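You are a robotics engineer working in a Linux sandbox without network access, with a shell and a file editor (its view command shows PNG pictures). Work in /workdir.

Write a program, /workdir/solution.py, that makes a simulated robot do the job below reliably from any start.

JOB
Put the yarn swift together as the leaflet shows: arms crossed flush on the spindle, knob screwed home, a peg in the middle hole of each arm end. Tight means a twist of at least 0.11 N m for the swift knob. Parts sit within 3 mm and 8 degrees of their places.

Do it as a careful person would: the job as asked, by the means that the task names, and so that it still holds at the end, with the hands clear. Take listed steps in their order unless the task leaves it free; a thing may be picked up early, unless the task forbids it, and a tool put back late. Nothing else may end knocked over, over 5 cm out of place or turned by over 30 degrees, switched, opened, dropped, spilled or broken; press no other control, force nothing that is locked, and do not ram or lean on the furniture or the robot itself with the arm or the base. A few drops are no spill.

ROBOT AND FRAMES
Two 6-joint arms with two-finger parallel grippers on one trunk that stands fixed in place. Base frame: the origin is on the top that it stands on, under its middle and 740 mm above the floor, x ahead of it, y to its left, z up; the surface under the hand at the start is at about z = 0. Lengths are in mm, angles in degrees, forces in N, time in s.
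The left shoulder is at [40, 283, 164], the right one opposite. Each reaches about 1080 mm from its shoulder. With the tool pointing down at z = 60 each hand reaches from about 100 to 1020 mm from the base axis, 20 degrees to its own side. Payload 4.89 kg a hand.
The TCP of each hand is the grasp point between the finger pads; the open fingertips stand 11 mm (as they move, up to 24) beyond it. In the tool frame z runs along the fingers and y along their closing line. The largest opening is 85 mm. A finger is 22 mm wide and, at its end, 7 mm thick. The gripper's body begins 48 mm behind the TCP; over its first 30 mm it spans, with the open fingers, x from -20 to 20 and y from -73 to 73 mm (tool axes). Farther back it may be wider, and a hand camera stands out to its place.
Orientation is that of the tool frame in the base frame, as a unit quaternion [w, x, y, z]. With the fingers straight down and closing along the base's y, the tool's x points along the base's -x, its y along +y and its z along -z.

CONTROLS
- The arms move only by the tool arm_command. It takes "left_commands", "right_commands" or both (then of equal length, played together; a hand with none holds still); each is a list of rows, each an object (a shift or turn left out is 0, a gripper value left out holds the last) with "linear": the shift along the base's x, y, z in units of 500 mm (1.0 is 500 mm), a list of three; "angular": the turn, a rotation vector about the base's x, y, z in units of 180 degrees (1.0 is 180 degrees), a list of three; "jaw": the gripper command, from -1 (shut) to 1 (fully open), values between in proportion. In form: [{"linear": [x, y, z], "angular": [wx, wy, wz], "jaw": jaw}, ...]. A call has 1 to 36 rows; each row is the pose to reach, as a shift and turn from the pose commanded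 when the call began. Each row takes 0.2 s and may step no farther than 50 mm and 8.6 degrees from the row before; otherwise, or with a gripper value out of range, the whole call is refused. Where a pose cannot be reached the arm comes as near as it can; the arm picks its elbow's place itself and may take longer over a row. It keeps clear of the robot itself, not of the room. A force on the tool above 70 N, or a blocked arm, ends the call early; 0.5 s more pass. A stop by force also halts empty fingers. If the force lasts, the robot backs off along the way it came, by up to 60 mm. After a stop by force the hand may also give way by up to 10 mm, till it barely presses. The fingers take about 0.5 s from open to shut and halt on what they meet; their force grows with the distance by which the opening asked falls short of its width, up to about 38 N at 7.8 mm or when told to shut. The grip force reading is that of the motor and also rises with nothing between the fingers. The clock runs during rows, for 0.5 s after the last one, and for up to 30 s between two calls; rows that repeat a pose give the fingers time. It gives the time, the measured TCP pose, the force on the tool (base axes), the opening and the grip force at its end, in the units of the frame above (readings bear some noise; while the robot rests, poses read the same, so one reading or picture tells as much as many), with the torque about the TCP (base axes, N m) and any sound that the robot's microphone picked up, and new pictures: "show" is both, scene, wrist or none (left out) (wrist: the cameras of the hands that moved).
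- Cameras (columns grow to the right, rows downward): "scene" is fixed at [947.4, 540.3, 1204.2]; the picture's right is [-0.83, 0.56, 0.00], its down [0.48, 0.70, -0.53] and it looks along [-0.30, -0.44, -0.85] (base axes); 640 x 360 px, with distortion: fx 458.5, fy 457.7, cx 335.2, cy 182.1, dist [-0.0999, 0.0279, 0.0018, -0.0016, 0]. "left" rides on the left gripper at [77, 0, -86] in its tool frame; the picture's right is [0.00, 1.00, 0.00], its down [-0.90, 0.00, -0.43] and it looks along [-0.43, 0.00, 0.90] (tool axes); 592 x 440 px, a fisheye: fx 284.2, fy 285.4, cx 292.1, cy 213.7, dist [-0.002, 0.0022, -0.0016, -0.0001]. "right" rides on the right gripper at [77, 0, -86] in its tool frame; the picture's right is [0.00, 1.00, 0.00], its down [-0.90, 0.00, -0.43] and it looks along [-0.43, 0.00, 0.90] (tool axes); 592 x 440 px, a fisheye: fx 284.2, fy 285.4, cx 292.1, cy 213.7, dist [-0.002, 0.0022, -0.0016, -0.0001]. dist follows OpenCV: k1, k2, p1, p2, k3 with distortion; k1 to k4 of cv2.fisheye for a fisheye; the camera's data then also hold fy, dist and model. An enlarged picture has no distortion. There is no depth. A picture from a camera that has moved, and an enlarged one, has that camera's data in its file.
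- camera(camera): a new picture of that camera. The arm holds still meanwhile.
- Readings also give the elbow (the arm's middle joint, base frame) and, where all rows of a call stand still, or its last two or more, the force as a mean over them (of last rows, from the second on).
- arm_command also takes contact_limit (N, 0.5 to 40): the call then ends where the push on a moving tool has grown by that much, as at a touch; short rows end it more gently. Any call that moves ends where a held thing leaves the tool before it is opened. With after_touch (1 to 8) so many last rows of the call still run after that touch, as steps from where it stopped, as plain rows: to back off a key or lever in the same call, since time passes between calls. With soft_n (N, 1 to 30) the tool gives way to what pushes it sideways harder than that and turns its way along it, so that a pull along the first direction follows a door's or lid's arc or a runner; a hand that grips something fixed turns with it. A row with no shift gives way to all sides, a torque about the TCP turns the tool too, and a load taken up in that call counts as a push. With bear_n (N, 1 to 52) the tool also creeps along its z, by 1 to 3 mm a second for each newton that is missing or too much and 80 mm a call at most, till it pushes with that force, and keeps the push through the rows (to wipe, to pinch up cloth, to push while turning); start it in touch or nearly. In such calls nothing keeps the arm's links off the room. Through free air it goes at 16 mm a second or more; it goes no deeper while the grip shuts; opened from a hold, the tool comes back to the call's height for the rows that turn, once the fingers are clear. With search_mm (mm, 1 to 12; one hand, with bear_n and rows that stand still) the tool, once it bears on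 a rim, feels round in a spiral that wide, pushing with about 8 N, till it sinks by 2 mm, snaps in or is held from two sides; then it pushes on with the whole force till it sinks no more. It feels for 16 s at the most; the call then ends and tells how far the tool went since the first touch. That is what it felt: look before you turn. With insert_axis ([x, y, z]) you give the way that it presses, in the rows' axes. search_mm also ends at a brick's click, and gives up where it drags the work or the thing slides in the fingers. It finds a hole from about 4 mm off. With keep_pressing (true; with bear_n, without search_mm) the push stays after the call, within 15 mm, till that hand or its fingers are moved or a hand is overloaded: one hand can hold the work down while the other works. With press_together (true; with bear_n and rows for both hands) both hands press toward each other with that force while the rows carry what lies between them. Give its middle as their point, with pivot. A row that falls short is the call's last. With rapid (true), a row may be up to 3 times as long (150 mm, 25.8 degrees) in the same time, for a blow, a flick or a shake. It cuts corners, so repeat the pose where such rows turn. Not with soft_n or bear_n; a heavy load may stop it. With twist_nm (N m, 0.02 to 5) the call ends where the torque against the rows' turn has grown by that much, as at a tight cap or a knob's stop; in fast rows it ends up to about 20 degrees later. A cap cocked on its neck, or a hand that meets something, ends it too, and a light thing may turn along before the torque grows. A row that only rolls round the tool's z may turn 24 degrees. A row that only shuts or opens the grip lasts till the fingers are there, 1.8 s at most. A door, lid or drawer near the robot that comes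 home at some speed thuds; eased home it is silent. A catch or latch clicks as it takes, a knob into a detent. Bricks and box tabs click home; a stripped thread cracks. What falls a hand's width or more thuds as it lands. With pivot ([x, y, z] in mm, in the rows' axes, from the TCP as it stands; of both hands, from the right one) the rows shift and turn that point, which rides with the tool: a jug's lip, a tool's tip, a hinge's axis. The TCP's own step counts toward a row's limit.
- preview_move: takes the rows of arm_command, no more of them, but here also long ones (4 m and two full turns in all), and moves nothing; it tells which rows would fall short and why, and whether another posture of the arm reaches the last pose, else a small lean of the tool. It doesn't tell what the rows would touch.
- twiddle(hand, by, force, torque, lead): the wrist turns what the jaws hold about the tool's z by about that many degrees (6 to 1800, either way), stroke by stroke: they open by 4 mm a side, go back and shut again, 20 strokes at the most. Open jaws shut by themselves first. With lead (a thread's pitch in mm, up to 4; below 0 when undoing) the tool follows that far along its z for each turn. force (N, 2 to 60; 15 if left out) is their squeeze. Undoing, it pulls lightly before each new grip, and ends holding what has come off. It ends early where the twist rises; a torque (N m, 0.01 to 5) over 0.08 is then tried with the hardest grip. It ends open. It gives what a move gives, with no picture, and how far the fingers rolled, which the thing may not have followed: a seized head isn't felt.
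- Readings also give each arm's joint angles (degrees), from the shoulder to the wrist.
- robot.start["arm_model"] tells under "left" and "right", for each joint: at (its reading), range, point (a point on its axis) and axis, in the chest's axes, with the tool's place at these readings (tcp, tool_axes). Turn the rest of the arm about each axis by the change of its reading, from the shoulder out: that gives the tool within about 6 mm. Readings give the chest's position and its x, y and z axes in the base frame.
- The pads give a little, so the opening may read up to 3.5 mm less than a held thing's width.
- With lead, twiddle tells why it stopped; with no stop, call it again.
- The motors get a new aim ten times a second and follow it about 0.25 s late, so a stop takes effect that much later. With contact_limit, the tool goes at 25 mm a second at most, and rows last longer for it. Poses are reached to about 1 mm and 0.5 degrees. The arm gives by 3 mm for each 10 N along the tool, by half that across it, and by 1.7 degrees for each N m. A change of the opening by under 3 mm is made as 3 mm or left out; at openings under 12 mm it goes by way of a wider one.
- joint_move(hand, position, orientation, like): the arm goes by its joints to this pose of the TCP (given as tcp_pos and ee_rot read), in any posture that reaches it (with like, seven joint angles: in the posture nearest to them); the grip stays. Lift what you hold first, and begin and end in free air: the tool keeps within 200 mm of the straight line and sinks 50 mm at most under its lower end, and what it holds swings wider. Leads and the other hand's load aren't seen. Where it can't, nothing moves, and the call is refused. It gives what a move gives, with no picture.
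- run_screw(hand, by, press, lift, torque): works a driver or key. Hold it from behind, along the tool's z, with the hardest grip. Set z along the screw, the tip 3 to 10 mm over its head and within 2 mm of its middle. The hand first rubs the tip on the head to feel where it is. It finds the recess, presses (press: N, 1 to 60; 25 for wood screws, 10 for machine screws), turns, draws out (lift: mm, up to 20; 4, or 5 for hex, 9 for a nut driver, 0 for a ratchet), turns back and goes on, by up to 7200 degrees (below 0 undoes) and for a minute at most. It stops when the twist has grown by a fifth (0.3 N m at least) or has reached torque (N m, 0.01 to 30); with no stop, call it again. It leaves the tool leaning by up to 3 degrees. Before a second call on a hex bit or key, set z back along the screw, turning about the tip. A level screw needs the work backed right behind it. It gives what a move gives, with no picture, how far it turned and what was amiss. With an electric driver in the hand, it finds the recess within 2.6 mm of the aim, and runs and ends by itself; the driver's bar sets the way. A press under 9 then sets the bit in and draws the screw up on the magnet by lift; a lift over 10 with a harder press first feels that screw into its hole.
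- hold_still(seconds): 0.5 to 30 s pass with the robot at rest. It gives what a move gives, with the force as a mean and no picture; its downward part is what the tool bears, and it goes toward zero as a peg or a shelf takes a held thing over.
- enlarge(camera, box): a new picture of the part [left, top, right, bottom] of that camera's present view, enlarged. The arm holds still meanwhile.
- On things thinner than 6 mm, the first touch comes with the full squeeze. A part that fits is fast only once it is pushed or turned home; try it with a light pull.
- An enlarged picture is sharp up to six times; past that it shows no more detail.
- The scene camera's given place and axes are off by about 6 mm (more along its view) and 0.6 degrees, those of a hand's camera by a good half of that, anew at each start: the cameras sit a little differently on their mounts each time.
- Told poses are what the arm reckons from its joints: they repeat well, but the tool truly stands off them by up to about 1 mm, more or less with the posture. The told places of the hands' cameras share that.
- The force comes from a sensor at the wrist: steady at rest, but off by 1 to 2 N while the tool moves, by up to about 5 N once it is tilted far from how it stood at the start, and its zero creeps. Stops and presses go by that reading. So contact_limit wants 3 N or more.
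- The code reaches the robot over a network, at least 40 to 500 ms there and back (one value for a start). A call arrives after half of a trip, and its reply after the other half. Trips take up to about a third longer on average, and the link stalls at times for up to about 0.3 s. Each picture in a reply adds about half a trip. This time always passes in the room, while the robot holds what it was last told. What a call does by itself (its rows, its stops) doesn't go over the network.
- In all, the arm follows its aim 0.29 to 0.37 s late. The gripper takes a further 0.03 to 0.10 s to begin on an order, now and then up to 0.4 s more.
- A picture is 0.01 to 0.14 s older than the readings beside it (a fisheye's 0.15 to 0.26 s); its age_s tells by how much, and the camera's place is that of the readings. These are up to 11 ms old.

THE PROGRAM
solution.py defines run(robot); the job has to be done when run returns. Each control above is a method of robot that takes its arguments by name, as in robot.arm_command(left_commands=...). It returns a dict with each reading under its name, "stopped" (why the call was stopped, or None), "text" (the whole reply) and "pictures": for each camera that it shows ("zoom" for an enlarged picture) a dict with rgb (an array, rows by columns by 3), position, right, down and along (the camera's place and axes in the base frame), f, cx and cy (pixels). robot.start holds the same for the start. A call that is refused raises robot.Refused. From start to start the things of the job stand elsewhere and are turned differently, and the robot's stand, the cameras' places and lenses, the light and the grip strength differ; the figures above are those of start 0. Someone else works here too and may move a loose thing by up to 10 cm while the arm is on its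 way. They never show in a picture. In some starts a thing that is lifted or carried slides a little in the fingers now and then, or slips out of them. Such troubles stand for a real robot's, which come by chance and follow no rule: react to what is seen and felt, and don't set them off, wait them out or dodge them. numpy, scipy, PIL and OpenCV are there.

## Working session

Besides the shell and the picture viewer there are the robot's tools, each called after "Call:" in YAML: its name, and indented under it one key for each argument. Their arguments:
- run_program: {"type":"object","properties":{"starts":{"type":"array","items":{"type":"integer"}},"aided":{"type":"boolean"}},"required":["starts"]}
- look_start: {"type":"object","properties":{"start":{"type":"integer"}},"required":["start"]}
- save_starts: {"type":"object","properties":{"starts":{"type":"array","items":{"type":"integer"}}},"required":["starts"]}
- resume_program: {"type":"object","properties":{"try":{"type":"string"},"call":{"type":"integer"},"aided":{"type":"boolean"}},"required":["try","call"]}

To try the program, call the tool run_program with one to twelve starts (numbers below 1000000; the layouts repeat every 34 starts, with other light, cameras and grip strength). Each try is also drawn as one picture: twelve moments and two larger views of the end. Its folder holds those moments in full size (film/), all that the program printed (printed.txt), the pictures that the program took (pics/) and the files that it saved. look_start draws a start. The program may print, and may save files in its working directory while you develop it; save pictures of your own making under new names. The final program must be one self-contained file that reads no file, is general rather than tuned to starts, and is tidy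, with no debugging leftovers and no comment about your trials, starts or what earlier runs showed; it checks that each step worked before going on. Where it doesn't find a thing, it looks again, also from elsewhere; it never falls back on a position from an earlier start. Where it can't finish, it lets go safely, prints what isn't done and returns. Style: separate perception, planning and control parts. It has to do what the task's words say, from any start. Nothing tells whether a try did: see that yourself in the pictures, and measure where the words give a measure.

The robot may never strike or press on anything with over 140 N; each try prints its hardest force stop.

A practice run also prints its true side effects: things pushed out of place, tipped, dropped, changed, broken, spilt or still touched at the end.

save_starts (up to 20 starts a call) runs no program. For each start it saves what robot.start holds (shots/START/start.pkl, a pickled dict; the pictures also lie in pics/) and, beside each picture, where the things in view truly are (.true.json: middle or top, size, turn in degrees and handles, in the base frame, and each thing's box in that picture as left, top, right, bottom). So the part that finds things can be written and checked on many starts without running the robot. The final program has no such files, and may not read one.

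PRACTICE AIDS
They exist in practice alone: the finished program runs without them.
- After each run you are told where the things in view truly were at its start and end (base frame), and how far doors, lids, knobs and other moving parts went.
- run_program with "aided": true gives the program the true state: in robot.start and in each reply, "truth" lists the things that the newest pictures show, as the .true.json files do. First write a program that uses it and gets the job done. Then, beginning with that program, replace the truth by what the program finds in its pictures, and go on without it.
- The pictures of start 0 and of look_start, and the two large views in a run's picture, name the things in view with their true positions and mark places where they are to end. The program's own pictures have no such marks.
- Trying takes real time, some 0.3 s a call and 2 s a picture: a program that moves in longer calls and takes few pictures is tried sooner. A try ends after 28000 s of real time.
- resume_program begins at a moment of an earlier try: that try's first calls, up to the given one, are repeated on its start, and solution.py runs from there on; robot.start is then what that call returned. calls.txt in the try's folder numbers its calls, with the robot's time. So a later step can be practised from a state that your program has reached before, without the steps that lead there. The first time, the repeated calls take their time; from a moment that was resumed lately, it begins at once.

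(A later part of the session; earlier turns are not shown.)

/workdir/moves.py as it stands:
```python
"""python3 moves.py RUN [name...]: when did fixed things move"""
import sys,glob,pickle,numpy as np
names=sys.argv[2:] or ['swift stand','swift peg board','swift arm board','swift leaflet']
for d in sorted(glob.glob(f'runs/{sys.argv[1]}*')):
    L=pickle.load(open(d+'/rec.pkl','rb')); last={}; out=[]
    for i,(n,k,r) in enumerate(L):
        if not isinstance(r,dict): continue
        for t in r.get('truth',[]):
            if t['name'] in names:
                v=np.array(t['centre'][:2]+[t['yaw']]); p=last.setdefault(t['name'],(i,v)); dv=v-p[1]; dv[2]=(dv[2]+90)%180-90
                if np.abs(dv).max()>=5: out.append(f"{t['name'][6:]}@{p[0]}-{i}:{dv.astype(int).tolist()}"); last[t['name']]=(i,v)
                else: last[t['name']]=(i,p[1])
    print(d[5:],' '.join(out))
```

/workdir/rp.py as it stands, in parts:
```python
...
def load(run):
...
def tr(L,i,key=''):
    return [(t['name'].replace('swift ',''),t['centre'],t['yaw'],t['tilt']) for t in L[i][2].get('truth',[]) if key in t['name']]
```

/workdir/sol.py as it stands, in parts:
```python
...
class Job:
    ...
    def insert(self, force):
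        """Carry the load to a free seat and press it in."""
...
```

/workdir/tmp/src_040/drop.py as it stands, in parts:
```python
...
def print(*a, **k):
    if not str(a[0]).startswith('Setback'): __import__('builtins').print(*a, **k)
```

Call:
run_program:
  starts: [3005,3007,2125,2071,2025,124]
  aided: true

```text
start 3005: the program ran to its end; ended at 766 s after 364 calls; force stops 0; side effects: none; picture: runs/042_start3005/film.png
truly, at the start (base frame, mm): swift stand middle [499.0, -95.0, 31.0], turned -120.0 degrees; pale arm middle [502.0, -323.0, 27.0], turned -12.0 degrees; dark arm middle [511.0, -404.0, 27.0], turned 170.0 degrees; swift peg middle [445.0, 211.0, 55.0], turned 102.0 degrees; swift peg middle [428.0, 290.0, 55.0], turned 102.0 degrees; swift peg middle [518.0, 227.0, 55.0], turned 102.0 degrees; swift peg middle [502.0, 305.0, 55.0], turned 102.0 degrees; swift knob middle [610.0, 326.0, 30.0], turned 14.0 degrees; swift peg board middle [510.0, 266.0, 9.0], turned 102.0 degrees; swift arm board middle [516.0, -369.0, 9.0], turned 80.0 degrees; swift leaflet middle [185.0, 13.0, 133.0], turned 95.0 degrees
truly, at the end (base frame, mm): swift stand middle [501.0, -92.0, 31.0], turned -120.0 degrees; pale arm middle [501.0, -93.0, 41.0], turned -31.0 degrees; dark arm middle [501.0, -93.0, 41.0], turned -121.0 degrees; swift peg middle [433.0, -208.0, 87.0], turned 81.0 degrees; swift peg middle [568.0, 23.0, 87.0], turned 72.0 degrees; swift peg middle [386.0, -25.0, 87.0], turned 162.0 degrees; swift peg middle [616.0, -161.0, 87.0], turned 101.0 degrees; swift knob middle [501.0, -92.0, 63.0], turned 164.0 degrees
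The swift is put together.
real 1110s cpu 98s calls 365

start 3007: the program ran to its end; ended at 1227 s after 548 calls; force stops 0; side effects: none; picture: runs/042_start3007/film.png
truly, at the start (base frame, mm): swift stand middle [506.0, -23.0, 31.0], turned -131.0 degrees; pale arm middle [494.0, -273.0, 27.0], turned -175.0 degrees; dark arm middle [500.0, -343.0, 27.0], turned -175.0 degrees; swift peg middle [433.0, 221.0, 55.0], turned 101.0 degrees; swift peg middle [419.0, 299.0, 55.0], turned 101.0 degrees; swift peg middle [507.0, 234.0, 55.0], turned 101.0 degrees; swift peg middle [492.0, 313.0, 55.0], turned 101.0 degrees; swift knob middle [660.0, 375.0, 12.0], turned -82.0 degrees; swift peg board middle [500.0, 274.0, 9.0], turned 101.0 degrees; swift arm board middle [497.0, -308.0, 9.0], turned 95.0 degrees; swift leaflet middle [187.0, -15.0, 133.0], turned 86.0 degrees
truly, at the end (base frame, mm): swift stand middle [506.0, -19.0, 31.0], turned -174.0 degrees; pale arm middle [506.0, -19.0, 41.0], turned -173.0 degrees; dark arm middle [506.0, -20.0, 41.0], turned -83.0 degrees; swift peg middle [521.0, -153.0, 87.0], turned 117.0 degrees; swift peg middle [639.0, -3.0, 87.0], turned 17.0 degrees; swift peg middle [373.0, -36.0, 87.0], turned 17.0 degrees; swift peg middle [490.0, 113.0, 87.0], turned 107.0 degrees; swift knob middle [506.0, -19.0, 63.0], turned 158.0 degrees
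Setback: the right camera could not be set by the stand
Setback: the knob does not sit home
The swift is put together.
real 1748s cpu 196s calls 549

start 2125: the program ran to its end; ended at 761 s after 345 calls; force stops 0; side effects: none; picture: runs/042_start2125/film.png
truly, at the start (base frame, mm): swift stand middle [489.0, -88.0, 31.0], turned 50.0 degrees; pale arm middle [520.0, -345.0, 27.0], turned 170.0 degrees; dark arm middle [507.0, -414.0, 27.0], turned 170.0 degrees; swift peg middle [418.0, 216.0, 55.0], turned 83.0 degrees; swift peg middle [428.0, 295.0, 55.0], turned 83.0 degrees; swift peg middle [492.0, 207.0, 55.0], turned 83.0 degrees; swift peg middle [502.0, 286.0, 55.0], turned 83.0 degrees; swift knob middle [571.0, 167.0, 30.0], turned 78.0 degrees; swift peg board middle [497.0, 247.0, 9.0], turned 83.0 degrees; swift arm board middle [513.0, -380.0, 9.0], turned 80.0 degrees; swift leaflet middle [192.0, 30.0, 133.0], turned 86.0 degrees
truly, at the end (base frame, mm): swift stand middle [490.0, -88.0, 31.0], turned 50.0 degrees; pale arm middle [490.0, -88.0, 41.0], turned 139.0 degrees; dark arm middle [490.0, -88.0, 41.0], turned -131.0 degrees; swift peg middle [577.0, 14.0, 87.0], turned 62.0 degrees; swift peg middle [591.0, -175.0, 87.0], turned 62.0 degrees; swift peg middle [403.0, -189.0, 87.0], turned 62.0 degrees; swift peg middle [388.0, -1.0, 87.0], turned 132.0 degrees; swift knob middle [490.0, -88.0, 63.0], turned 179.0 degrees
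The swift is put together.
real 1102s cpu 112s calls 346

start 2071: the program ran to its end; ended at 817 s after 369 calls; force stops 0; side effects: none; picture: runs/042_start2071/film.png
truly, at the start (base frame, mm): swift stand middle [470.0, -29.0, 31.0], turned 154.0 degrees; pale arm middle [519.0, -254.0, 27.0], turned 179.0 degrees; dark arm middle [518.0, -324.0, 27.0], turned 179.0 degrees; swift peg middle [436.0, 214.0, 55.0], turned 92.0 degrees; swift peg middle [433.0, 294.0, 55.0], turned 92.0 degrees; swift peg middle [511.0, 216.0, 55.0], turned 92.0 degrees; swift peg middle [508.0, 296.0, 55.0], turned 92.0 degrees; swift knob middle [626.0, 188.0, 30.0], turned -98.0 degrees; swift peg board middle [509.0, 256.0, 9.0], turned 92.0 degrees; swift arm board middle [518.0, -289.0, 9.0], turned 89.0 degrees
truly, at the end (base frame, mm): swift stand middle [462.0, -25.0, 31.0], turned 151.0 degrees; pale arm middle [462.0, -25.0, 41.0], turned 148.0 degrees; dark arm middle [462.0, -25.0, 41.0], turned -122.0 degrees; swift peg middle [391.0, -139.0, 87.0], turned 80.0 degrees; swift peg middle [532.0, 89.0, 87.0], turned 60.0 degrees; swift peg middle [575.0, -94.0, 87.0], turned 40.0 degrees; swift peg middle [348.0, 45.0, 87.0], turned 158.0 degrees; swift knob middle [462.0, -25.0, 63.0], turned -4.0 degrees
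Setback: the peg slipped out of the fingers
The swift is put together.
real 1209s cpu 95s calls 370

start 2025: the program ran to its end; ended at 735 s after 358 calls; force stops 0; side effects: none; picture: runs/042_start2025/film.png
truly, at the start (base frame, mm): swift stand middle [481.0, -63.0, 31.0], turned 60.0 degrees; pale arm middle [513.0, -348.0, 27.0], turned 175.0 degrees; dark arm middle [507.0, -418.0, 27.0], turned 175.0 degrees; swift peg middle [449.0, 214.0, 55.0], turned 101.0 degrees; swift peg middle [434.0, 292.0, 55.0], turned 101.0 degrees; swift peg middle [522.0, 228.0, 55.0], turned 101.0 degrees; swift peg middle [507.0, 307.0, 55.0], turned 101.0 degrees; swift knob middle [590.0, 227.0, 30.0], turned -157.0 degrees; swift peg board middle [515.0, 267.0, 9.0], turned 101.0 degrees; swift arm board middle [510.0, -383.0, 9.0], turned 85.0 degrees
truly, at the end (base frame, mm): swift stand middle [481.0, -64.0, 31.0], turned 60.0 degrees; pale arm middle [481.0, -64.0, 41.0], turned 150.0 degrees; dark arm middle [480.0, -64.0, 41.0], turned -120.0 degrees; swift peg middle [413.0, -179.0, 87.0], turned 82.0 degrees; swift peg middle [548.0, 52.0, 87.0], turned 71.0 degrees; swift peg middle [365.0, 4.0, 87.0], turned 162.0 degrees; swift peg middle [595.0, -131.0, 87.0], turned 11.0 degrees; swift knob middle [481.0, -64.0, 63.0], turned 115.0 degrees
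The swift is put together.
real 1083s cpu 106s calls 359

start 124: the program ran to its end; ended at 853 s after 381 calls; force stops 0; side effects: none; picture: runs/042_start124/film.png
truly, at the start (base frame, mm): swift stand middle [514.0, -48.0, 31.0], turned -70.0 degrees; pale arm middle [500.0, -339.0, 27.0], turned 164.0 degrees; dark arm middle [481.0, -407.0, 27.0], turned 164.0 degrees; swift peg middle [457.0, 202.0, 55.0], turned 91.0 degrees; swift peg middle [455.0, 282.0, 55.0], turned 91.0 degrees; swift peg middle [532.0, 204.0, 55.0], turned 91.0 degrees; swift peg middle [530.0, 284.0, 55.0], turned 91.0 degrees; swift knob middle [645.0, 233.0, 30.0], turned 64.0 degrees; swift arm board middle [491.0, -373.0, 9.0], turned 74.0 degrees; swift peg board middle [531.0, 244.0, 9.0], turned 91.0 degrees; swift leaflet middle [208.0, 74.0, 133.0], turned 101.0 degrees
truly, at the end (base frame, mm): swift stand middle [514.0, -47.0, 31.0], turned -70.0 degrees; pale arm middle [514.0, -47.0, 41.0], turned -161.0 degrees; dark arm middle [514.0, -47.0, 41.0], turned 109.0 degrees; swift peg middle [387.0, -91.0, 87.0], turned 151.0 degrees; swift peg middle [470.0, 79.0, 87.0], turned 70.0 degrees; swift peg middle [557.0, -174.0, 87.0], turned 60.0 degrees; swift peg middle [640.0, -3.0, 87.0], turned 151.0 degrees; swift knob middle [514.0, -47.0, 63.0], turned -150.0 degrees
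The swift is put together.
real 1208s cpu 132s calls 382
```

```bash
cd /workdir && cat seg.sh st.py; grep -n "mount_correction\|fit: standx1" runs/042_start3007/trace.txt | head -32 | cut -c1-160; python3 moves.py 042_start3007 2>&1 | tail -20
```

```text
#!/bin/bash
# seg.sh run from to : trace between calls
awk -v a=$2 -v b=$3 '/^#/{n=substr($1,2)+0} n>=a&&n<=b' runs/$1/trace.txt | grep -v -E '^#[0-9]+ (camera|enlarge)|^> watch_load' | sed 's/np.float64//g; s/array//g; s/  */ /g' | cut -c1-${4:-170}
"""knob twist and largest forces of a run"""
import sys,glob,re,numpy as np
for d in sorted(glob.glob(f'runs/{sys.argv[1]}*')):
    T=open(d+'/trace.txt').read().split('\n'); tw=[]; on=False; big=[]; ctx=''; slack=None; last=None
    for l in T:
        if l.startswith('>'): ctx=l[2:12].strip(); 
        if l.startswith('> tighten'): on=True; tw=[]
        m=re.match(r'#(\d+) t.* F\[(.*?)\] T\[(.*?)\] w([\d.]+)',l)
        if m:
            F=np.array(m[2].split(','),float); Tq=np.array(m[3].split(','),float)
            if on:
                if float(m[4])>38: on=False; slack=Tq[2]
                else: tw.append(Tq[2])
            big.append((round(float(np.linalg.norm(F))),int(m[1]),ctx))
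    print(d[5:],'twist',np.round(np.array(tw[-7:])-slack,2) if tw else None,len(tw),sorted(big)[-2:])
7:  fit: standx1 [499.71 -18.86  -0.05] h49.0 t[0. 0.] o0.99 e0.99 n564
20:  fit: standx1 [501.34 -19.66  -0.6 ] h49.1 t[0.3 0.1] o0.99 e0.96 n295
21:  fit: standx1 [501.34 -19.67  -0.61] h49.1 t[0.3 0.1] o0.99 e0.96 n296
22:  fit: standx1 [500.62 -19.04  -0.58] h49.0 t[-0.6 -1. ] o0.99 e0.76 n290
23:  fit: standx1 [500.9  -26.92  -0.31] h49.1 t[-0.   0.3] o0.99 e0.93 n315
24:  fit: standx1 [500.99 -22.19   4.06] h49.3 t[-0.3 -0.6] o0.30 e0.42 n297
25:  fit: standx1 [500.34 -18.73   0.7 ] h48.3 t[-0.6 -2. ] o0.09 e0.30 n297
26:  fit: standx1 [508.87 -18.72  -0.47] h49.1 t[ 0.2 -0.2] o0.99 e0.98 n298
27:  fit: standx1 [501.54 -19.14  -3.25] h49.5 t[ 0.3 -0.9] o0.12 e0.28 n297
28:  fit: standx1 [499.84 -18.6    0.49] h48.8 t[-0.3  0.5] o0.10 e0.25 n297
29:  fit: standx1 [501.88 -19.87  -0.65] h49.1 t[0.3 0.2] o0.99 e0.97 n283
30:  fit: standx1 [501.88 -19.86  -0.65] h49.1 t[0.3 0.2] o0.99 e0.97 n283
31:  fit: standx1 [500.03 -19.6    1.69] h49.2 t[-0.   0.9] o0.84 e0.81 n285
32:  mount_correction: [-2.54  2.93  1.05 -0.2  -0.3   0.02] spread 0.20
39:  fit: standx1 [507.51 -24.62   0.16] h49.0 t[ 0. -0.] o0.99 e0.99 n588
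52:  fit: standx1 [506.81 -22.75   5.21] h48.9 t[-0.5 -0. ] o0.99 e0.99 n291
53:  fit: standx1 [507.84 -22.92   2.47] h48.9 t[ 0.5 -1.1] o0.99 e0.97 n315
54:  fit: standx1 [507.15 -23.97   2.86] h49.5 t[-0.5 -0.1] o0.97 e0.88 n290
55:  fit: standx1 [504.82 -21.56   5.19] h48.9 t[ 0.  -0.4] o0.99 e0.98 n298
56:  fit: standx1 [506.99 -23.48   5.13] h49.3 t[1.  0.6] o0.65 e0.59 n314
57:  fit: standx1 [506.94 -24.74   0.95] h49.2 t[0.5 0.4] o0.44 e0.47 n297
58:  fit: standx1 [506.48 -24.91   5.31] h48.9 t[-0.2  0.5] o0.99 e0.98 n297
59:  fit: standx1 [506.48 -24.91   5.31] h48.9 t[-0.2  0.5] o0.99 e0.98 n297
60:  fit: standx1 [507.67 -24.87   2.14] h48.8 t[-0.8 -0.5] o0.99 e0.88 n297
61:  fit: standx1 [506.86 -22.07   5.24] h48.9 t[-0.5 -0. ] o0.99 e0.98 n278
62:  fit: standx1 [506.86 -22.07   5.25] h48.9 t[-0.5 -0. ] o0.99 e0.99 n278
63:  fit: standx1 [507.22 -24.51   0.48] h49.1 t[ 0.1 -0. ] o0.79 e0.47 n281
64:  mount_correction: [-1.68 -1.63  3.88  0.4   0.06  0.4 ] spread 1.99
70:  fit: standx1 [507.27 -23.76   0.18] h48.9 t[0. 0.] o0.99 e0.99 n575
83:  fit: standx1 [507.01 -22.77   5.22] h48.9 t[-0.5 -0. ] o0.99 e0.99 n292
84:  fit: standx1 [508.04 -22.94   2.55] h48.9 t[ 0.5 -1.1] o0.99 e0.97 n315
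85:  fit: standx1 [507.47 -23.04   0.13] h48.9 t[0.7 0.5] o0.99 e0.88 n295
042_start3007 stand@302-303:[1, 2, -40]
```

```bash
cd /workdir && ./seg.sh 042_start3007 16 31 | grep -v "fit:"; grep -n mount_corr runs/042_start3007/trace.txt; ./seg.sh 042_start3007 275 400 190 | grep -v "fit:" | head -150
```

```text
#16 t41.1 r n12 [465.1, -235.4, 400.2] j6=6.9 F[0.42, -0.36, 0.05] T[0.1, 0.04, 0.01] w85.3 g0.0 
#18 t43.9 r n9 [464.7, -49.7, 400.1] j6=28.3 F[-0.47, 0.47, 0.24] T[0.01, -0.08, 0.0] w85.3 g0.0 
 survey: stand [508 -25 0]; pale arm [ 495 -275 34]; dark arm [ 500 -344 35]; knob [660 373 -1]; peg [498 321 0]; peg [422 305 2]; peg [509 234 7]; peg [436 222 6]; board
#20 t49.9 r n10 [552.7, -25.6, 214.8] j6=26.4 F[-0.29, -0.46, -0.02] T[0.08, -0.09, 0.01] w85.3 g0.1 
#22 t54.1 r n16 [512.3, 5.6, 215.3] j6=-49.2 F[-0.26, 0.11, 0.2] T[-0.01, -0.01, 0.0] w85.3 g0.0 
#24 t59.8 r n23 [512.7, -48.8, 215.1] j6=92.8 F[-0.1, 0.6, -0.5] T[-0.08, -0.01, -0.01] w85.3 g0.0 
#25 t61.6 r n5 [513.5, -54.1, 215.0] j6=105.4 F[-0.58, 0.21, -0.03] T[-0.02, -0.09, 0.01] w85.3 g0.1 
#27 t65.8 r n16 [507.0, -25.2, 124.8] j6=28.6 F[-0.41, -0.5, 0.5] T[0.07, -0.08, 0.0] w85.3 g0.0 
 mount_correction: [-1.68 -1.63 3.88 0.4 0.06 0.4 ] spread 1.99
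> survey 
#29 t70.2 r n11 [510.0, -60.2, 369.7] j6=25.3 F[-0.42, 0.12, 0.22] T[-0.06, -0.05, -0.01] w85.3 g0.1 
#31 t73.2 r n10 [580.1, -260.0, 370.2] j6=2.5 F[0.4, -0.21, -0.12] T[-0.05, 0.05, 0.0] w85.3 g0.1 
32:  mount_correction: [-2.54  2.93  1.05 -0.2  -0.3   0.02] spread 0.20
64:  mount_correction: [-1.68 -1.63  3.88  0.4   0.06  0.4 ] spread 1.99
95:  mount_correction: [-1.68 -1.71  3.77  0.38 -0.    0.58] spread 1.89
126:  mount_correction: [-1.4  -1.77  3.79  0.42  0.    0.54] spread 1.98
157:  mount_correction: [-1.76 -2.1   3.75  0.32  0.13  0.32] spread 1.87
#275 t654.3 l n3 [505.2, -22.1, 88.5] j6=167.2 F[0.67, 0.93, 2.4] T[-0.06, 0.07, 0.01] w32.6 g3.0 
#276 t659.1 l n20 [506.2, -22.8, 87.2] j6=18.4 F[0.5, -0.9, -0.7] T[0.07, 0.09, -0.02] w32.6 g3.4 
#277 t666.6 l n20 [505.4, -23.0, 86.8] j6=-130.8 F[-0.6, -0.8, -0.1] T[0.11, -0.06, 0.01] w32.6 g3.5 
#278 t668.8 l n7 [505.2, -22.3, 87.5] j6=-168.2 F[-0.28, -0.33, 0.14] T[-0.07, 0.02, 0.0] w32.6 g3.5 
> regrip_knob knob
#279 t670.3 l n3 [505.2, -22.3, 87.5] j6=-168.2 F[0.01, 0.04, 0.14] T[-0.02, 0.01, 0.0] w43.5 g0.1 
#280 t675.1 l n20 [506.0, -22.7, 88.2] j6=-19.1 F[-0.1, 0.3, 0.8] T[-0.07, -0.01, -0.01] w43.5 g0.1 
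#281 t679.8 l n20 [505.8, -21.9, 86.6] j6=130.7 F[0.4, 0.0, -0.4] T[0.0, 0.07, -0.01] w43.5 g0.0 
#282 t682.0 l n7 [504.9, -22.6, 88.0] j6=168.0 F[0.4, -0.41, 0.0] T[0.08, 0.1, -0.02] w43.5 g0.1 
#284 t683.9 l n3 [505.5, -21.6, 86.7] j6=167.9 F[0.36, -0.96, 0.16] T[0.08, 0.02, -0.01] w43.5 g0.1 
#285 t690.0 l n3 [505.3, -21.8, 86.7] j6=167.7 F[-1.54, -1.96, -0.43] T[-0.01, -0.06, 0.0] w32.6 g3.7 
#286 t691.4 l n3 [505.3, -21.9, 86.5] j6=167.7 F[-1.12, -0.64, 1.77] T[0.03, -0.03, 0.0] w32.6 g3.8 
#287 t692.7 l n3 [505.3, -21.9, 86.4] j6=167.7 F[-0.43, -0.52, 1.75] T[-0.01, -0.03, 0.0] w32.6 g2.8 
#288 t694.1 l n3 [505.3, -21.9, 85.2] j6=167.7 F[-0.71, -0.15, 2.0] T[-0.01, -0.12, 0.0] w32.6 g3.1 
#289 t698.8 l n20 [505.7, -22.2, 84.8] j6=18.4 F[-0.6, -0.1, -0.3] T[-0.01, -0.09, 0.01] w32.6 g3.3 
#290 t704.0 l n20 [505.3, -22.3, 84.1] j6=-130.3 F[-0.9, 0.7, 0.3] T[-0.02, -0.09, 0.02] w32.6 g3.8 
#291 t706.1 l n7 [505.2, -22.1, 84.0] j6=-167.9 F[0.07, 0.48, 0.02] T[-0.05, 0.0, 0.0] w32.6 g2.6 
> regrip_knob knob
#292 t707.7 l n3 [505.2, -22.1, 84.0] j6=-167.8 F[-0.12, 0.46, -0.11] T[-0.11, -0.02, 0.0] w43.2 g0.1 
#293 t712.5 l n20 [505.4, -22.4, 84.0] j6=-18.6 F[0.1, 0.0, -0.4] T[-0.01, 0.03, -0.02] w43.2 g0.1 
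#294 t717.2 l n20 [505.7, -21.5, 83.5] j6=130.7 F[-0.4, 0.1, -0.1] T[-0.02, -0.04, 0.0] w43.2 g0.0 
#295 t719.3 l n7 [505.2, -22.2, 84.2] j6=167.9 F[0.16, 0.04, -0.22] T[-0.02, 0.02, -0.01] w43.2 g0.1 
#297 t721.1 l n3 [505.6, -21.1, 84.5] j6=168.0 F[0.11, -0.57, -0.03] T[0.08, -0.03, -0.02] w43.2 g0.0 
#298 t727.3 l n3 [505.4, -21.3, 84.5] j6=168.0 F[-0.47, -2.21, 0.36] T[0.12, 0.15, -0.01] w32.6 g3.7 
#299 t728.6 l n3 [505.4, -21.3, 84.5] j6=168.0 F[-0.5, -2.18, 0.3] T[0.09, 0.12, -0.01] w32.6 g3.9 
#300 t730.0 l n3 [505.4, -21.4, 84.4] j6=168.1 F[-0.31, -1.14, 2.71] T[0.06, 0.11, -0.01] w32.6 g3.9 
#301 t737.5 l n20 [504.3, -20.7, 82.7] j6=18.7 F[-0.3, -1.1, -0.1] T[0.07, -0.03, 0.0] w32.3 g3.9 
#302 t743.9 l n20 [505.0, -21.2, 82.8] j6=-130.8 F[-0.7, -0.4, 0.9] T[0.04, -0.12, 0.0] w32.3 g4.0 
#303 t746.0 l n7 [506.3, -20.7, 83.1] j6=-168.2 F[0.23, 0.52, -0.18] T[-0.15, 0.08, -0.02] w32.3 g4.0 
> regrip_knob knob
#304 t748.4 l n3 [506.6, -20.9, 83.9] j6=-168.2 F[0.02, 0.26, -0.66] T[-0.06, -0.01, -0.01] w43.2 g0.1 
#305 t753.2 l n20 [505.1, -19.4, 83.8] j6=-18.9 F[0.4, 0.4, -0.3] T[-0.05, 0.07, 0.0] w43.2 g0.0 
#306 t758.1 l n20 [505.6, -21.7, 83.7] j6=130.7 F[0.3, 0.1, 0.0] T[-0.02, 0.05, 0.0] w43.2 g0.0 
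#307 t760.3 l n7 [506.6, -21.3, 83.9] j6=168.2 F[-0.37, -0.97, 0.35] T[0.15, -0.05, -0.01] w43.2 g0.0 
#309 t762.1 l n3 [506.2, -19.7, 83.9] j6=168.1 F[-0.54, -0.58, 0.05] T[0.03, -0.1, -0.02] w43.2 g0.0 
#310 t768.3 l n3 [506.2, -19.8, 83.9] j6=168.1 F[-0.79, -1.11, 0.44] T[0.07, -0.12, -0.02] w32.6 g3.3 
#311 t769.6 l n3 [506.2, -19.9, 83.9] j6=168.1 F[-1.04, -0.62, 2.8] T[0.07, -0.02, -0.02] w32.6 g3.6 
#312 t776.8 l n20 [506.4, -20.2, 82.6] j6=18.4 F[1.3, -2.5, 0.0] T[0.0, -0.09, 0.02] w32.6 g3.9 
#313 t781.5 l n20 [505.8, -19.4, 82.0] j6=-130.5 F[-0.8, -0.8, -0.3] T[0.09, -0.08, 0.0] w32.6 g4.3 
#314 t784.9 l n7 [506.7, -20.3, 82.7] j6=-168.1 F[-0.59, 0.18, 0.14] T[0.01, -0.1, -0.03] w32.6 g4.6 
> regrip_knob knob
#315 t787.3 l n3 [506.8, -20.0, 83.6] j6=-168.1 F[-0.16, -0.43, -0.24] T[0.04, -0.02, -0.01] w43.2 g0.0 
#316 t792.0 l n20 [506.5, -21.1, 83.5] j6=-18.6 F[-0.4, -0.2, 0.7] T[0.03, -0.06, -0.01] w43.5 g0.0 
#317 t796.8 l n20 [507.1, -20.4, 83.2] j6=130.7 F[-0.3, -0.6, -0.1] T[0.09, -0.05, -0.03] w43.5 g0.1 
#318 t798.9 l n7 [506.5, -20.1, 84.2] j6=167.9 F[0.12, -0.18, -0.14] T[0.0, 0.05, -0.01] w43.5 g0.1 
#320 t800.8 l n3 [506.6, -19.9, 82.0] j6=167.9 F[-0.11, 0.15, -0.13] T[-0.05, -0.02, -0.01] w43.2 g0.0 
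#321 t806.9 l n3 [506.7, -19.9, 82.0] j6=167.9 F[0.21, 0.77, -0.5] T[-0.08, -0.04, -0.01] w32.3 g3.3 
#322 t808.3 l n3 [506.7, -19.9, 81.9] j6=167.9 F[-0.28, 0.78, 1.56] T[-0.01, 0.03, 0.0] w32.3 g3.1 
#323 t809.6 l n3 [506.7, -19.9, 81.8] j6=167.9 F[-0.1, 0.4, 1.71] T[-0.08, -0.03, 0.0] w32.3 g3.6 
#324 t811.0 l n3 [506.7, -19.9, 81.5] j6=167.9 F[-0.21, 0.41, 1.8] T[-0.04, -0.01, 0.0] w32.3 g4.0 
#325 t817.7 l n20 [506.1, -19.9, 79.9] j6=18.3 F[0.5, -0.2, 0.5] T[-0.05, 0.05, 0.0] w32.3 g3.2 
#326 t822.9 l n20 [505.7, -18.8, 80.0] j6=-130.6 F[-1.3, 0.0, 0.3] T[-0.05, -0.19, 0.0] w32.3 g3.7 
#327 t825.4 l n7 [507.4, -20.2, 80.4] j6=-168.0 F[-0.64, -0.07, -0.13] T[-0.05, -0.02, -0.01] w32.3 g2.9 
> regrip_knob knob
#328 t827.0 l n3 [507.4, -20.2, 80.4] j6=-168.0 F[-0.3, 0.25, -0.09] T[-0.08, -0.01, -0.01] w43.2 g0.1 
#329 t831.7 l n20 [506.7, -19.6, 80.3] j6=-18.3 F[0.0, -0.2, -0.8] T[0.0, 0.01, -0.01] w43.2 g0.0 
#330 t836.5 l n20 [506.6, -20.7, 80.9] j6=130.7 F[-0.2, 0.2, 0.3] T[-0.04, -0.02, -0.01] w43.2 g0.2 
#331 t838.6 l n7 [507.8, -20.8, 80.1] j6=167.8 F[-0.71, 0.05, -0.3] T[-0.02, -0.13, 0.01] w43.2 g0.1 
#333 t840.5 l n3 [505.4, -18.8, 81.4] j6=168.0 F[-0.22, -0.41, -0.3] T[0.09, -0.02, -0.01] w43.2 g0.0 
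#334 t846.7 l n3 [505.3, -18.8, 81.4] j6=168.0 F[-0.58, -1.04, -0.41] T[0.05, -0.05, 0.0] w32.6 g4.0 
#335 t848.0 l n3 [505.3, -18.9, 81.3] j6=168.0 F[-0.95, -0.46, 1.86] T[0.06, -0.06, -0.01] w32.6 g3.8 
#336 t853.6 l n20 [506.1, -19.5, 80.2] j6=18.6 F[-0.1, -0.9, -0.6] T[0.0, -0.03, 0.01] w32.6 g3.9 
#337 t856.9 l n20 [505.1, -19.4, 79.8] j6=-50.4 F[-0.6, -0.2, -0.7] T[0.02, -0.09, -0.03] w32.3 g4.3 ['stopped in row 11 (left hand): the torque grew by the amount asked; ']
> regrip_knob knob
#338 t858.4 l n3 [505.1, -19.4, 79.8] j6=-50.4 F[-0.67, -0.17, -0.79] T[0.07, -0.06, -0.02] w43.2 g0.0 
#339 t859.8 l n3 [505.1, -19.4, 79.8] j6=-50.4 F[-0.63, -0.18, -0.81] T[0.07, -0.07, -0.02] w43.2 g0.1 
#341 t861.5 l n3 [505.6, -20.8, 79.8] j6=-50.3 F[-0.22, -0.35, -0.26] T[0.04, 0.02, 0.01] w43.2 g0.1 
#342 t867.7 l n3 [505.5, -20.8, 79.8] j6=-50.3 F[-0.96, -0.73, -0.37] T[0.02, 0.04, 0.03] w32.3 g3.7 
> tighten 
#343 t869.2 l n3 [505.5, -20.8, 79.9] j6=-50.2 F[-0.61, -0.69, -0.35] T[0.09, -0.06, 0.03] w32.3 g19.6 
#344 t870.6 l n3 [505.5, -20.8, 79.8] j6=-50.2 F[-2.05, 0.51, 6.09] T[0.12, -0.01, 0.05] w32.3 g19.5 
#345 t871.9 l n3 [505.5, -20.8, 79.8] j6=-50.1 F[-2.21, 0.56, 6.46] T[0.13, 0.01, 0.1] w32.3 g19.3 
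#346 t873.2 l n3 [505.5, -20.8, 79.7] j6=-51.7 F[-2.49, 1.3, 6.33] T[-0.03, -0.08, 0.11] w32.3 g18.9 
#347 t874.6 l n3 [505.5, -20.8, 79.7] j6=-53.2 F[-1.89, 1.59, 6.91] T[-0.04, 0.03, 0.1] w32.3 g19.4 
#348 t875.9 l n3 [505.4, -20.8, 79.7] j6=-54.9 F[-2.07, 1.35, 6.9] T[0.01, 0.02, 0.09] w32.3 g19.7 
#349 t877.3 l n3 [505.4, -20.8, 79.6] j6=-56.3 F[-2.54, 1.25, 6.95] T[-0.01, -0.03, 0.11] w32.3 g19.0 
#350 t878.6 l n3 [505.3, -20.8, 79.5] j6=-58.3 F[-3.0, 1.17, 6.88] T[-0.03, -0.14, 0.11] w32.3 g19.4 
#351 t880.0 l n3 [505.3, -20.8, 79.6] j6=-59.6 F[-2.4, 1.08, 6.41] T[0.0, -0.02, 0.08] w32.3 g19.1 
#352 t881.3 l n3 [505.3, -20.8, 79.5] j6=-61.5 F[-2.38, 0.94, 6.73] T[-0.02, 0.01, 0.11] w32.3 g19.0 
#353 t882.7 l n3 [505.3, -20.7, 79.5] j6=-62.8 F[-3.8, -1.29, 7.1] T[0.03, 0.04, 0.13] w32.3 g19.5 
#354 t884.0 l n3 [505.3, -20.7, 79.5] j6=-64.7 F[-2.11, 0.48, 7.11] T[0.14, 0.12, 0.13] w32.3 g19.6 
#355 t885.3 l n3 [505.3, -20.6, 79.5] j6=-66.2 F[-2.64, 0.87, 6.96] T[0.07, -0.05, 0.19] w32.3 g19.7 
#356 t886.7 l n3 [505.3, -20.7, 79.4] j6=-67.6 F[-1.95, 0.98, 6.27] T[0.06, 0.09, 0.19] w32.6 g19.3 
#357 t888.0 l n3 [505.3, -20.7, 79.3] j6=-69.4 F[-4.69, -1.18, 6.93] T[-0.02, -0.09, 0.17] w32.6 g19.8 
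#358 t889.4 l n3 [505.0, -21.1, 79.0] j6=-70.8 F[-4.2, -0.69, 5.46] T[-0.02, -0.04, 0.18] w32.6 g19.2 
#359 t890.7 l n3 [505.0, -21.0, 79.0] j6=-72.6 F[-3.5, -1.06, 4.44] T[-0.06, 0.02, 0.17] w32.6 g19.3 
#360 t892.1 l n3 [504.8, -21.0, 78.6] j6=-74.1 F[-4.28, -0.83, 3.84] T[-0.03, -0.02, 0.12] w32.6 g19.7 
#361 t893.4 l n3 [505.2, -21.0, 78.1] j6=-75.9 F[-5.94, 0.95, 4.61] T[-0.07, 0.01, 0.14] w32.6 g19.4 
#362 t894.8 l n3 [505.3, -20.8, 77.8] j6=-77.6 F[-3.55, -1.41, 2.83] T[0.03, -0.04, 0.14] w32.6 g19.7 
#363 t896.1 l n3 [505.3, -20.8, 77.7] j6=-78.9 F[-0.83, 0.28, 2.37] T[-0.03, 0.07, 0.11] w32.6 g20.0 
#364 t897.5 l n3 [505.2, -21.0, 77.6] j6=-80.8 F[-3.72, -0.6, 3.33] T[-0.04, -0.08, 0.09] w32.6 g19.4 
#365 t898.8 l n3 [505.0, -20.8, 77.9] j6=-82.3 F[-4.21, -0.01, 3.37] T[0.04, 0.05, 0.09] w32.6 g19.1 
#366 t900.1 l n3 [505.0, -20.9, 77.9] j6=-82.3 F[-2.57, 1.71, 1.28] T[0.05, 0.06, 0.06] w32.6 g19.8 
#367 t901.5 l n3 [505.0, -20.9, 77.9] j6=-82.4 F[-2.32, 1.61, 1.31] T[0.11, 0.11, 0.06] w32.6 g19.4 
#368 t902.8 l n3 [505.0, -20.9, 77.9] j6=-82.4 F[-2.19, 1.5, 1.26] T[0.09, 0.12, 0.02] w32.6 g19.7 
#369 t904.2 l n3 [505.3, -20.9, 78.0] j6=-82.5 F[-0.79, 0.13, -0.15] T[-0.01, -0.12, 0.0] w43.9 g0.0 
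#370 t906.3 l n7 [505.3, -20.7, 123.4] j6=-82.5 F[-0.2, -0.25, -0.25] T[0.03, 0.03, -0.02] w43.9 g0.0 
> accept knob
 accept: False
#372 t912.3 l n21 [530.7, 34.1, 204.6] j6=26.5 F[-0.35, -0.52, -0.92] T[0.07, -0.05, -0.01] w43.9 g0.0 
#374 t914.7 l n7 [529.3, -76.0, 205.3] j6=35.2 F[-0.43, -0.71, -0.14] T[0.04, -0.06, 0.0] w43.9 g0.1 
 best: knob [505.9 -19.48 50.63] h-0.0 t[-0.2 0. ] o0.80 e0.99 n335
> accept knob
 accept: False
! mount: the knob does not sit home
> free_hand 
> mount knob
> survey 
#376 t925.5 l n10 [509.9, 60.1, 370.3] j6=25.3 F[-1.38, 0.0, -0.15] T[0.04, -0.17, 0.01] w43.9 g0.1 
#378 t928.5 l n10 [580.1, 259.9, 369.6] j6=2.7 F[-0.4, -0.08, -0.37] T[0.05, -0.08, -0.01] w43.9 g0.0 
 survey: stand [505 -20 0]; pale arm [505 -20 41]; dark arm [505 -20 41]; knob [505 -20 51]; peg [419 299 8]; peg [507 234 7]; peg [492 313 8]; peg [432 221 6]; board [499 272 0]; board [ 49
#380 t934.2 l n12 [530.7, 34.9, 205.0] j6=26.4 F[-0.96, -0.44, -0.46] T[-0.04, -0.13, 0.0] w43.9 g0.1 
#382 t936.6 l n7 [529.2, -76.1, 205.2] j6=35.3 F[-0.75, -1.07, 0.12] T[0.08, -0.14, -0.02] w43.9 g0.0 
 best: knob [506.14 -19.32 51.39] h-0.0 t[ 0.1 -1.7] o0.79 e0.96 n335
 plan_grasp: left [505.2 -19.4 82. ] [([ 0., -2., 0.]), (-30.0)] direct True
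> pick knob
#384 t947.4 l n9 [503.6, -19.3, 141.6] j6=2.9 F[-0.71, -0.19, -1.06] T[0.04, -0.07, 0.0] w49.0 g0.0 
#386 t949.4 l n3 [503.8, -19.2, 129.9] j6=2.5 F[-0.18, 0.09, 0.27] T[-0.03, -0.01, 0.0] w49.0 g0.1 
#387 t952.3 l n11 [504.7, -19.6, 85.3] j6=2.4 F[-0.83, -0.47, -0.08] T[0.05, -0.12, 0.02] w49.0 g0.2 
#389 t954.3 l n3 [505.9, -19.5, 82.3] j6=3.0 F[-0.59, -0.56, -0.63] T[0.13, -0.11, 0.01] w49.0 g0.0 
#390 t956.0 l n3 [505.7, -19.7, 82.4] j6=2.9 F[-0.87, -1.39, -0.69] T[0.16, -0.12, -0.04] w32.6 g19.7 
> run_down 
#391 t957.3 l n3 [505.7, -19.7, 82.4] j6=2.9 F[-0.71, -0.96, -0.77] T[0.16, -0.11, -0.03] w32.6 g20.1 
#392 t958.7 l n3 [505.7, -19.7, 82.4] j6=2.9 F[-1.18, -0.88, 1.71] T[0.21, -0.14, -0.03] w32.6 g19.7 
#393 t959.7 l n20 [505.8, -19.7, 82.2] j6=1.4 F[-1.2, 0.0, -0.6] T[0.01, -0.12, -0.19] w32.6 g19.9 ['stopped in row 2 (left hand): the torque grew by the amount asked; ']
> regrip_knob knob
#394 t961.2 l n3 [505.7, -19.7, 82.2] j6=2.0 F[-1.15, -0.32, -0.58] T[0.04, -0.16, 0.0] w43.5 g0.0 
#395 t962.6 l n3 [505.7, -19.7, 82.2] j6=2.0 F[-1.15, -0.46, -0.51] T[0.05, -0.17, 0.01] w43.5 g0.0 
#397 t964.5 l n3 [505.9, -19.7, 82.2] j6=1.6 F[-1.05, -0.09, -0.3] T[0.01, -0.15, 0.0] w43.5 g0.0 
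#398 t970.7 l n3 [505.9, -19.6, 82.2] j6=1.6 F[-0.94, 0.78, -0.08] T[-0.03, -0.25, 0.01] w32.6 g2.7 
> tighten 
#399 t972.2 l n3 [506.0, -19.5, 82.3] j6=1.6 F[-1.21, 0.3, -0.04] T[0.03, -0.23, -0.01] w32.6 g18.7 
#400 t973.5 l n3 [506.0, -19.6, 82.2] j6=1.5 F[-3.03, 1.25, 6.48] T[0.05, -0.19, -0.02] w32.6 g19.6 
```

```bash
cd /workdir && grep -h "mount_correction" runs/0[234]*/trace.txt | grep -v None | awk '{print $NF}' | sort -n | awk '{a[NR]=$1} END{print NR, a[int(NR*.5)], a[int(NR*.75)], a[int(NR*.85)]; for(i=int(NR*.88);i<=NR;i++) printf "%s ", a[i]}'
```

```text
174 0.20 0.24 0.27
0.28 0.28 0.29 0.29 0.29 0.30 0.30 0.30 0.30 0.30 0.30 0.31 0.31 0.32 0.32 0.33 0.38 0.39 1.87 1.89 1.98 1.99 
```

```bash
cd /workdir && cat > tmp/f4.py <<'EOF'
import sys; sys.path.insert(0,'/workdir')
from rp import *
L=load('042_start3007')
for i in [*range(299,306),309,312,313,314,325,327,336,337,*range(343,370,2),*range(392,425,2)]:
    print(i,[(n[:5],np.round(c,1).tolist(),round(y,1)) for n,c,y,t in tr(L,i) if n in('stand','knob','pale arm')], L[i][2].get('left_ft_torque',[0,0,0])[2])
print(L[303][2]['text'][-600:])
EOF
python3 tmp/f4.py; cat pegreg.py
```

```text
299 [('stand', [506.0, -22.0, 31.0], -131.0), ('pale ', [506.0, -22.0, 41.0], -131.0), ('knob', [506.0, -22.0, 67.0], -61.0)] -0.01
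300 [('stand', [506.0, -22.0, 31.0], -131.0), ('pale ', [506.0, -22.0, 41.0], -131.0), ('knob', [506.0, -22.0, 67.0], -61.0)] -0.01
301 [('stand', [503.0, -21.0, 31.0], -132.0), ('pale ', [503.0, -20.0, 41.0], -132.0), ('knob', [503.0, -21.0, 66.0], 156.0)] 0.0
302 [('stand', [506.0, -21.0, 31.0], -134.0), ('pale ', [506.0, -20.0, 41.0], -134.0), ('knob', [506.0, -21.0, 66.0], 8.0)] 0.0
303 [('stand', [507.0, -21.0, 32.0], -171.0), ('pale ', [507.0, -21.0, 42.0], -171.0), ('knob', [507.0, -21.0, 66.0], -30.0)] -0.02
304 [('stand', [507.0, -21.0, 31.0], -171.0), ('pale ', [507.0, -21.0, 41.0], -171.0), ('knob', [507.0, -21.0, 66.0], -30.0)] -0.01
305 [('stand', [507.0, -21.0, 31.0], -171.0), ('pale ', [507.0, -21.0, 41.0], -171.0), ('knob', [507.0, -21.0, 66.0], -30.0)] 0.0
309 [('stand', [507.0, -21.0, 31.0], -171.0), ('pale ', [507.0, -21.0, 41.0], -171.0), ('knob', [507.0, -21.0, 66.0], -30.0)] -0.02
312 [('stand', [505.0, -20.0, 31.0], -172.0), ('pale ', [506.0, -20.0, 41.0], -171.0), ('knob', [505.0, -20.0, 65.0], -176.0)] 0.02
313 [('stand', [506.0, -19.0, 31.0], -172.0), ('pale ', [506.0, -19.0, 41.0], -172.0), ('knob', [506.0, -19.0, 65.0], 38.0)] 0.0
314 [('stand', [507.0, -20.0, 31.0], -172.0), ('pale ', [507.0, -20.0, 41.0], -172.0), ('knob', [507.0, -20.0, 65.0], 1.0)] -0.03
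325 [('stand', [505.0, -20.0, 31.0], -173.0), ('pale ', [506.0, -20.0, 41.0], -172.0), ('knob', [505.0, -20.0, 64.0], -147.0)] 0.0
327 [('stand', [506.0, -20.0, 31.0], -173.0), ('pale ', [507.0, -20.0, 41.0], -173.0), ('knob', [506.0, -20.0, 64.0], 27.0)] -0.01
336 [('stand', [505.0, -20.0, 31.0], -173.0), ('pale ', [505.0, -19.0, 41.0], -173.0), ('knob', [505.0, -19.0, 63.0], -118.0)] 0.01
337 [('stand', [505.0, -19.0, 31.0], -173.0), ('pale ', [505.0, -19.0, 41.0], -173.0), ('knob', [505.0, -19.0, 63.0], 178.0)] -0.03
343 [('stand', [505.0, -19.0, 31.0], -173.0), ('pale ', [506.0, -19.0, 41.0], -173.0), ('knob', [505.0, -19.0, 63.0], 177.0)] 0.03
345 [('stand', [505.0, -19.0, 31.0], -173.0), ('pale ', [506.0, -19.0, 41.0], -173.0), ('knob', [505.0, -19.0, 63.0], 177.0)] 0.1
347 [('stand', [505.0, -20.0, 31.0], -173.0), ('pale ', [506.0, -19.0, 41.0], -173.0), ('knob', [505.0, -20.0, 63.0], 174.0)] 0.1
349 [('stand', [505.0, -20.0, 31.0], -173.0), ('pale ', [506.0, -19.0, 41.0], -173.0), ('knob', [505.0, -20.0, 63.0], 172.0)] 0.11
351 [('stand', [505.0, -20.0, 31.0], -173.0), ('pale ', [506.0, -19.0, 41.0], -173.0), ('knob', [505.0, -20.0, 63.0], 169.0)] 0.08
353 [('stand', [505.0, -20.0, 31.0], -173.0), ('pale ', [506.0, -19.0, 41.0], -173.0), ('knob', [505.0, -20.0, 63.0], 166.0)] 0.13
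355 [('stand', [505.0, -20.0, 31.0], -173.0), ('pale ', [506.0, -19.0, 41.0], -173.0), ('knob', [505.0, -20.0, 63.0], 163.0)] 0.19
357 [('stand', [505.0, -20.0, 31.0], -173.0), ('pale ', [506.0, -19.0, 41.0], -173.0), ('knob', [505.0, -20.0, 63.0], 161.0)] 0.17
359 [('stand', [505.0, -20.0, 31.0], -173.0), ('pale ', [506.0, -19.0, 41.0], -173.0), ('knob', [505.0, -20.0, 63.0], 158.0)] 0.17
361 [('stand', [505.0, -20.0, 31.0], -173.0), ('pale ', [506.0, -19.0, 41.0], -173.0), ('knob', [505.0, -20.0, 63.0], 158.0)] 0.14
363 [('stand', [506.0, -19.0, 31.0], -174.0), ('pale ', [506.0, -19.0, 41.0], -173.0), ('knob', [506.0, -19.0, 63.0], 158.0)] 0.11
365 [('stand', [506.0, -19.0, 31.0], -174.0), ('pale ', [506.0, -19.0, 41.0], -173.0), ('knob', [506.0, -19.0, 63.0], 158.0)] 0.09
367 [('stand', [506.0, -19.0, 31.0], -174.0), ('pale ', [506.0, -19.0, 41.0], -173.0), ('knob', [506.0, -19.0, 63.0], 158.0)] 0.06
369 [('stand', [506.0, -19.0, 31.0], -174.0), ('pale ', [506.0, -19.0, 41.0], -173.0), ('knob', [506.0, -19.0, 63.0], 158.0)] 0.0
392 [('stand', [506.0, -19.0, 31.0], -173.0), ('pale ', [506.0, -19.0, 41.0], -173.0), ('knob', [506.0, -19.0, 63.0], 158.0)] -0.03
394 [('stand', [506.0, -19.0, 31.0], -173.0), ('pale ', [506.0, -19.0, 41.0], -173.0), ('knob', [506.0, -19.0, 63.0], 161.0)] 0.0
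396 [('stand', [506.0, -19.0, 31.0], -173.0), ('pale ', [506.0, -19.0, 41.0], -173.0), ('knob', [506.0, -19.0, 63.0], 161.0)] 0
398 [('stand', [506.0, -19.0, 31.0], -173.0), ('pale ', [506.0, -19.0, 41.0], -173.0), ('knob', [506.0, -19.0, 63.0], 161.0)] 0.01
400 [('stand', [506.0, -19.0, 31.0], -173.0), ('pale ', [506.0, -19.0, 41.0], -173.0), ('knob', [506.0, -19.0, 63.0], 161.0)] -0.02
402 [('stand', [506.0, -19.0, 31.0], -174.0), ('pale ', [506.0, -19.0, 41.0], -173.0), ('knob', [506.0, -19.0, 63.0], 161.0)] 0.08
404 [('stand', [506.0, -19.0, 31.0], -174.0), ('pale ', [506.0, -19.0, 41.0], -173.0), ('knob', [506.0, -19.0, 63.0], 159.0)] 0.13
406 [('stand', [506.0, -19.0, 31.0], -174.0), ('pale ', [506.0, -19.0, 41.0], -173.0), ('knob', [506.0, -19.0, 63.0], 158.0)] 0.13
408 [('stand', [506.0, -19.0, 31.0], -174.0), ('pale ', [506.0, -19.0, 41.0], -173.0), ('knob', [506.0, -19.0, 63.0], 158.0)] 0.16
410 [('stand', [506.0, -19.0, 31.0], -174.0), ('pale ', [506.0, -19.0, 41.0], -173.0), ('knob', [506.0, -19.0, 63.0], 158.0)] 0.18
412 [('stand', [506.0, -19.0, 31.0], -174.0), ('pale ', [506.0, -19.0, 41.0], -173.0), ('knob', [506.0, -19.0, 63.0], 158.0)] 0.21
414 [('stand', [506.0, -19.0, 31.0], -174.0), ('pale ', [506.0, -19.0, 41.0], -173.0), ('knob', [506.0, -19.0, 63.0], 158.0)] 0.08
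416 [('stand', [506.0, -19.0, 31.0], -174.0), ('pale ', [506.0, -19.0, 41.0], -173.0), ('knob', [506.0, -19.0, 63.0], 158.0)] 0.1
418 [('stand', [506.0, -19.0, 31.0], -174.0), ('pale ', [506.0, -19.0, 41.0], -173.0), ('knob', [506.0, -19.0, 63.0], 158.0)] 0.05
420 [('stand', [506.0, -19.0, 31.0], -174.0), ('pale ', [506.0, -19.0, 41.0], -173.0), ('knob', [506.0, -19.0, 63.0], 158.0)] -0.02
422 [('stand', [506.0, -19.0, 31.0], -174.0), ('pale ', [506.0, -19.0, 41.0], -173.0), ('knob', [506.0, -19.0, 63.0], 158.0)] -0.02
424 [('stand', [506.0, -19.0, 31.0], -174.0), ('pale ', [506.0, -19.0, 41.0], -173.0), ('knob', [506.0, -19.0, 63.0], 158.0)] 0.0
force: 4.0
left_joint angles: [32.3, 26.4, 0.0, 97.6, 123.7, 90.0, -168.2]
left_elbow: [216.1, 312.9, 545.1]
right_tcp_pos: [329.7, -244.8, 649.9]
right_ee_rot: [0.0, 0.001, 1.0, 0.001]
right_contact_force: [-0.5, -0.6, 0.5]
right_mean force: [-0.56, -0.49, 0.38]
right_ft_torque: [0.09, -0.06, 0.0]
right_width: 85.3
right_grip_force: 0.0
right_joint angles: [8.3, -7.1, 0.0, 45.7, 38.6, 89.9, 8.4]
right_elbow: [7.1, -421.0, 585.9]
left joints allow a turn about the tool's z of: [0.0, -340.0]
chest position: [0.2, 0.1, 164.0]
chest axes: [[1.0, 0.0, -0.0001], [0.0, 1.0, 0.0], [0.0001, 0.0, 1.0]]
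"""chain the in-hand peg fits over recorded pictures; print the drift of the tip from the first estimate"""
from rp import *
import re
from multiprocessing import Pool
from scr import bodies_of
def one(r):
    L=load(r); seqs=[]; n=0; things={}
    for l in open(f'runs/{r}/trace.txt'):
        m=re.match(r'#(\d+)',l)
        if m: n=int(m[1])
        if l.startswith('> pick peg'): seqs.append([])
        if l.startswith('  watch_load') and seqs and 'fit: peg' in last: seqs[-1].append((n,[float(x) for x in re.findall(r'-?\d+\.?\d*',l)]))
        last=l
    out=[]
    for s in seqs:
        if len(s)<2: continue
        x=s[0][1]; g=pose(rotation=TOOL_DOWN)@pose(x[:3],turn((x[4],x[5],0)))@spin(x[3]); G=[]
        for n,_ in s:
            h=L[n][1]['camera']; T=tool(state(L,n),h); v=view(r,L,n)
            b,bo=bodies_of([t for t in L[n][2]['truth'] if not ('peg'==t['name'][-3:] and norm(np.subtract(t['centre'],T[:3,3]))<60)])
            p=Body(PEG,T@g)
            if KICK and G: p.pose=motion(np.r_[0,0,0,T[:3,1]*KICK*(-1)**n],carry(T,UP*8))@p.pose
            fit_load(p,T,[v],b+bo); g=inv(T)@p.pose; G.append(g[:3,3])
        G=np.array(G)-G[0]; out.append((np.abs(G[:,0]).max(),np.abs(G[:,2]).max(),r,s[0][0]))
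    return out
KICK=float(sys.argv[2]) if len(sys.argv)>2 else 0
with Pool(2) as P: R=sum(P.map(one,[d[5:] for d in sorted(glob.glob(f'runs/{sys.argv[1]}_*'))]),[])
X=np.array([r[:2] for r in R]); print(len(R),'x',np.percentile(X[:,0],[50,75,90,100]),'z',np.percentile(X[:,1],[50,90,100]),[f'{r[2][9:]}#{r[3]}:{r[0]:.1f}' for r in sorted(R)[-5:]])
```

```bash
cd /workdir && (time python3 pegreg.py 038; python3 pegreg.py 038 4) 2>&1 | grep -v "^$\|user\|sys"; cat > tmp/f5.py <<'EOF'
import sys,glob,pickle,re,numpy as np
for d in sorted(glob.glob('runs/0[234]*/rec.pkl')):
    L=pickle.load(open(d,'rb')); last=None; ev=[]
    for i,(n,k,r) in enumerate(L):
        if not isinstance(r,dict): continue
        s=[t for t in r.get('truth',[]) if t['name']=='swift stand']
        if not s: continue
        s=s[0]
        if last and 'twist_nm' in k:
            dy=(s['yaw']-last['yaw']+180)%360-180
            if abs(dy)>3 or s['centre'][2]>31.4: ev.append((i,round(dy),s['centre'][2]))
        last=s
    if ev: print(d[5:-8],ev)
EOF
python3 tmp/f5.py; ls runs/0[234]*/rec.pkl | wc -l
```

```text
Traceback (most recent call last):
  File "/workdir/pegreg.py", line 28, in <module>
    X=np.array([r[:2] for r in R]); print(len(R),'x',np.percentile(X[:,0],[50,75,90,100]),'z',np.percentile(X[:,1],[50,90,100]),[f'{r[2][9:]}#{r[3]}:{r[0]:.1f}' for r in sorted(R)[-5:]])
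                                                                   ~^^^^^
IndexError: too many indices for array: array is 1-dimensional, but 2 were indexed
real	0m1.503s
Traceback (most recent call last):
  File "/workdir/pegreg.py", line 28, in <module>
    X=np.array([r[:2] for r in R]); print(len(R),'x',np.percentile(X[:,0],[50,75,90,100]),'z',np.percentile(X[:,1],[50,90,100]),[f'{r[2][9:]}#{r[3]}:{r[0]:.1f}' for r in sorted(R)[-5:]])
                                                                   ~^^^^^
IndexError: too many indices for array: array is 1-dimensional, but 2 were indexed
042_start3007 [(303, -37, 32.0)]
86
```

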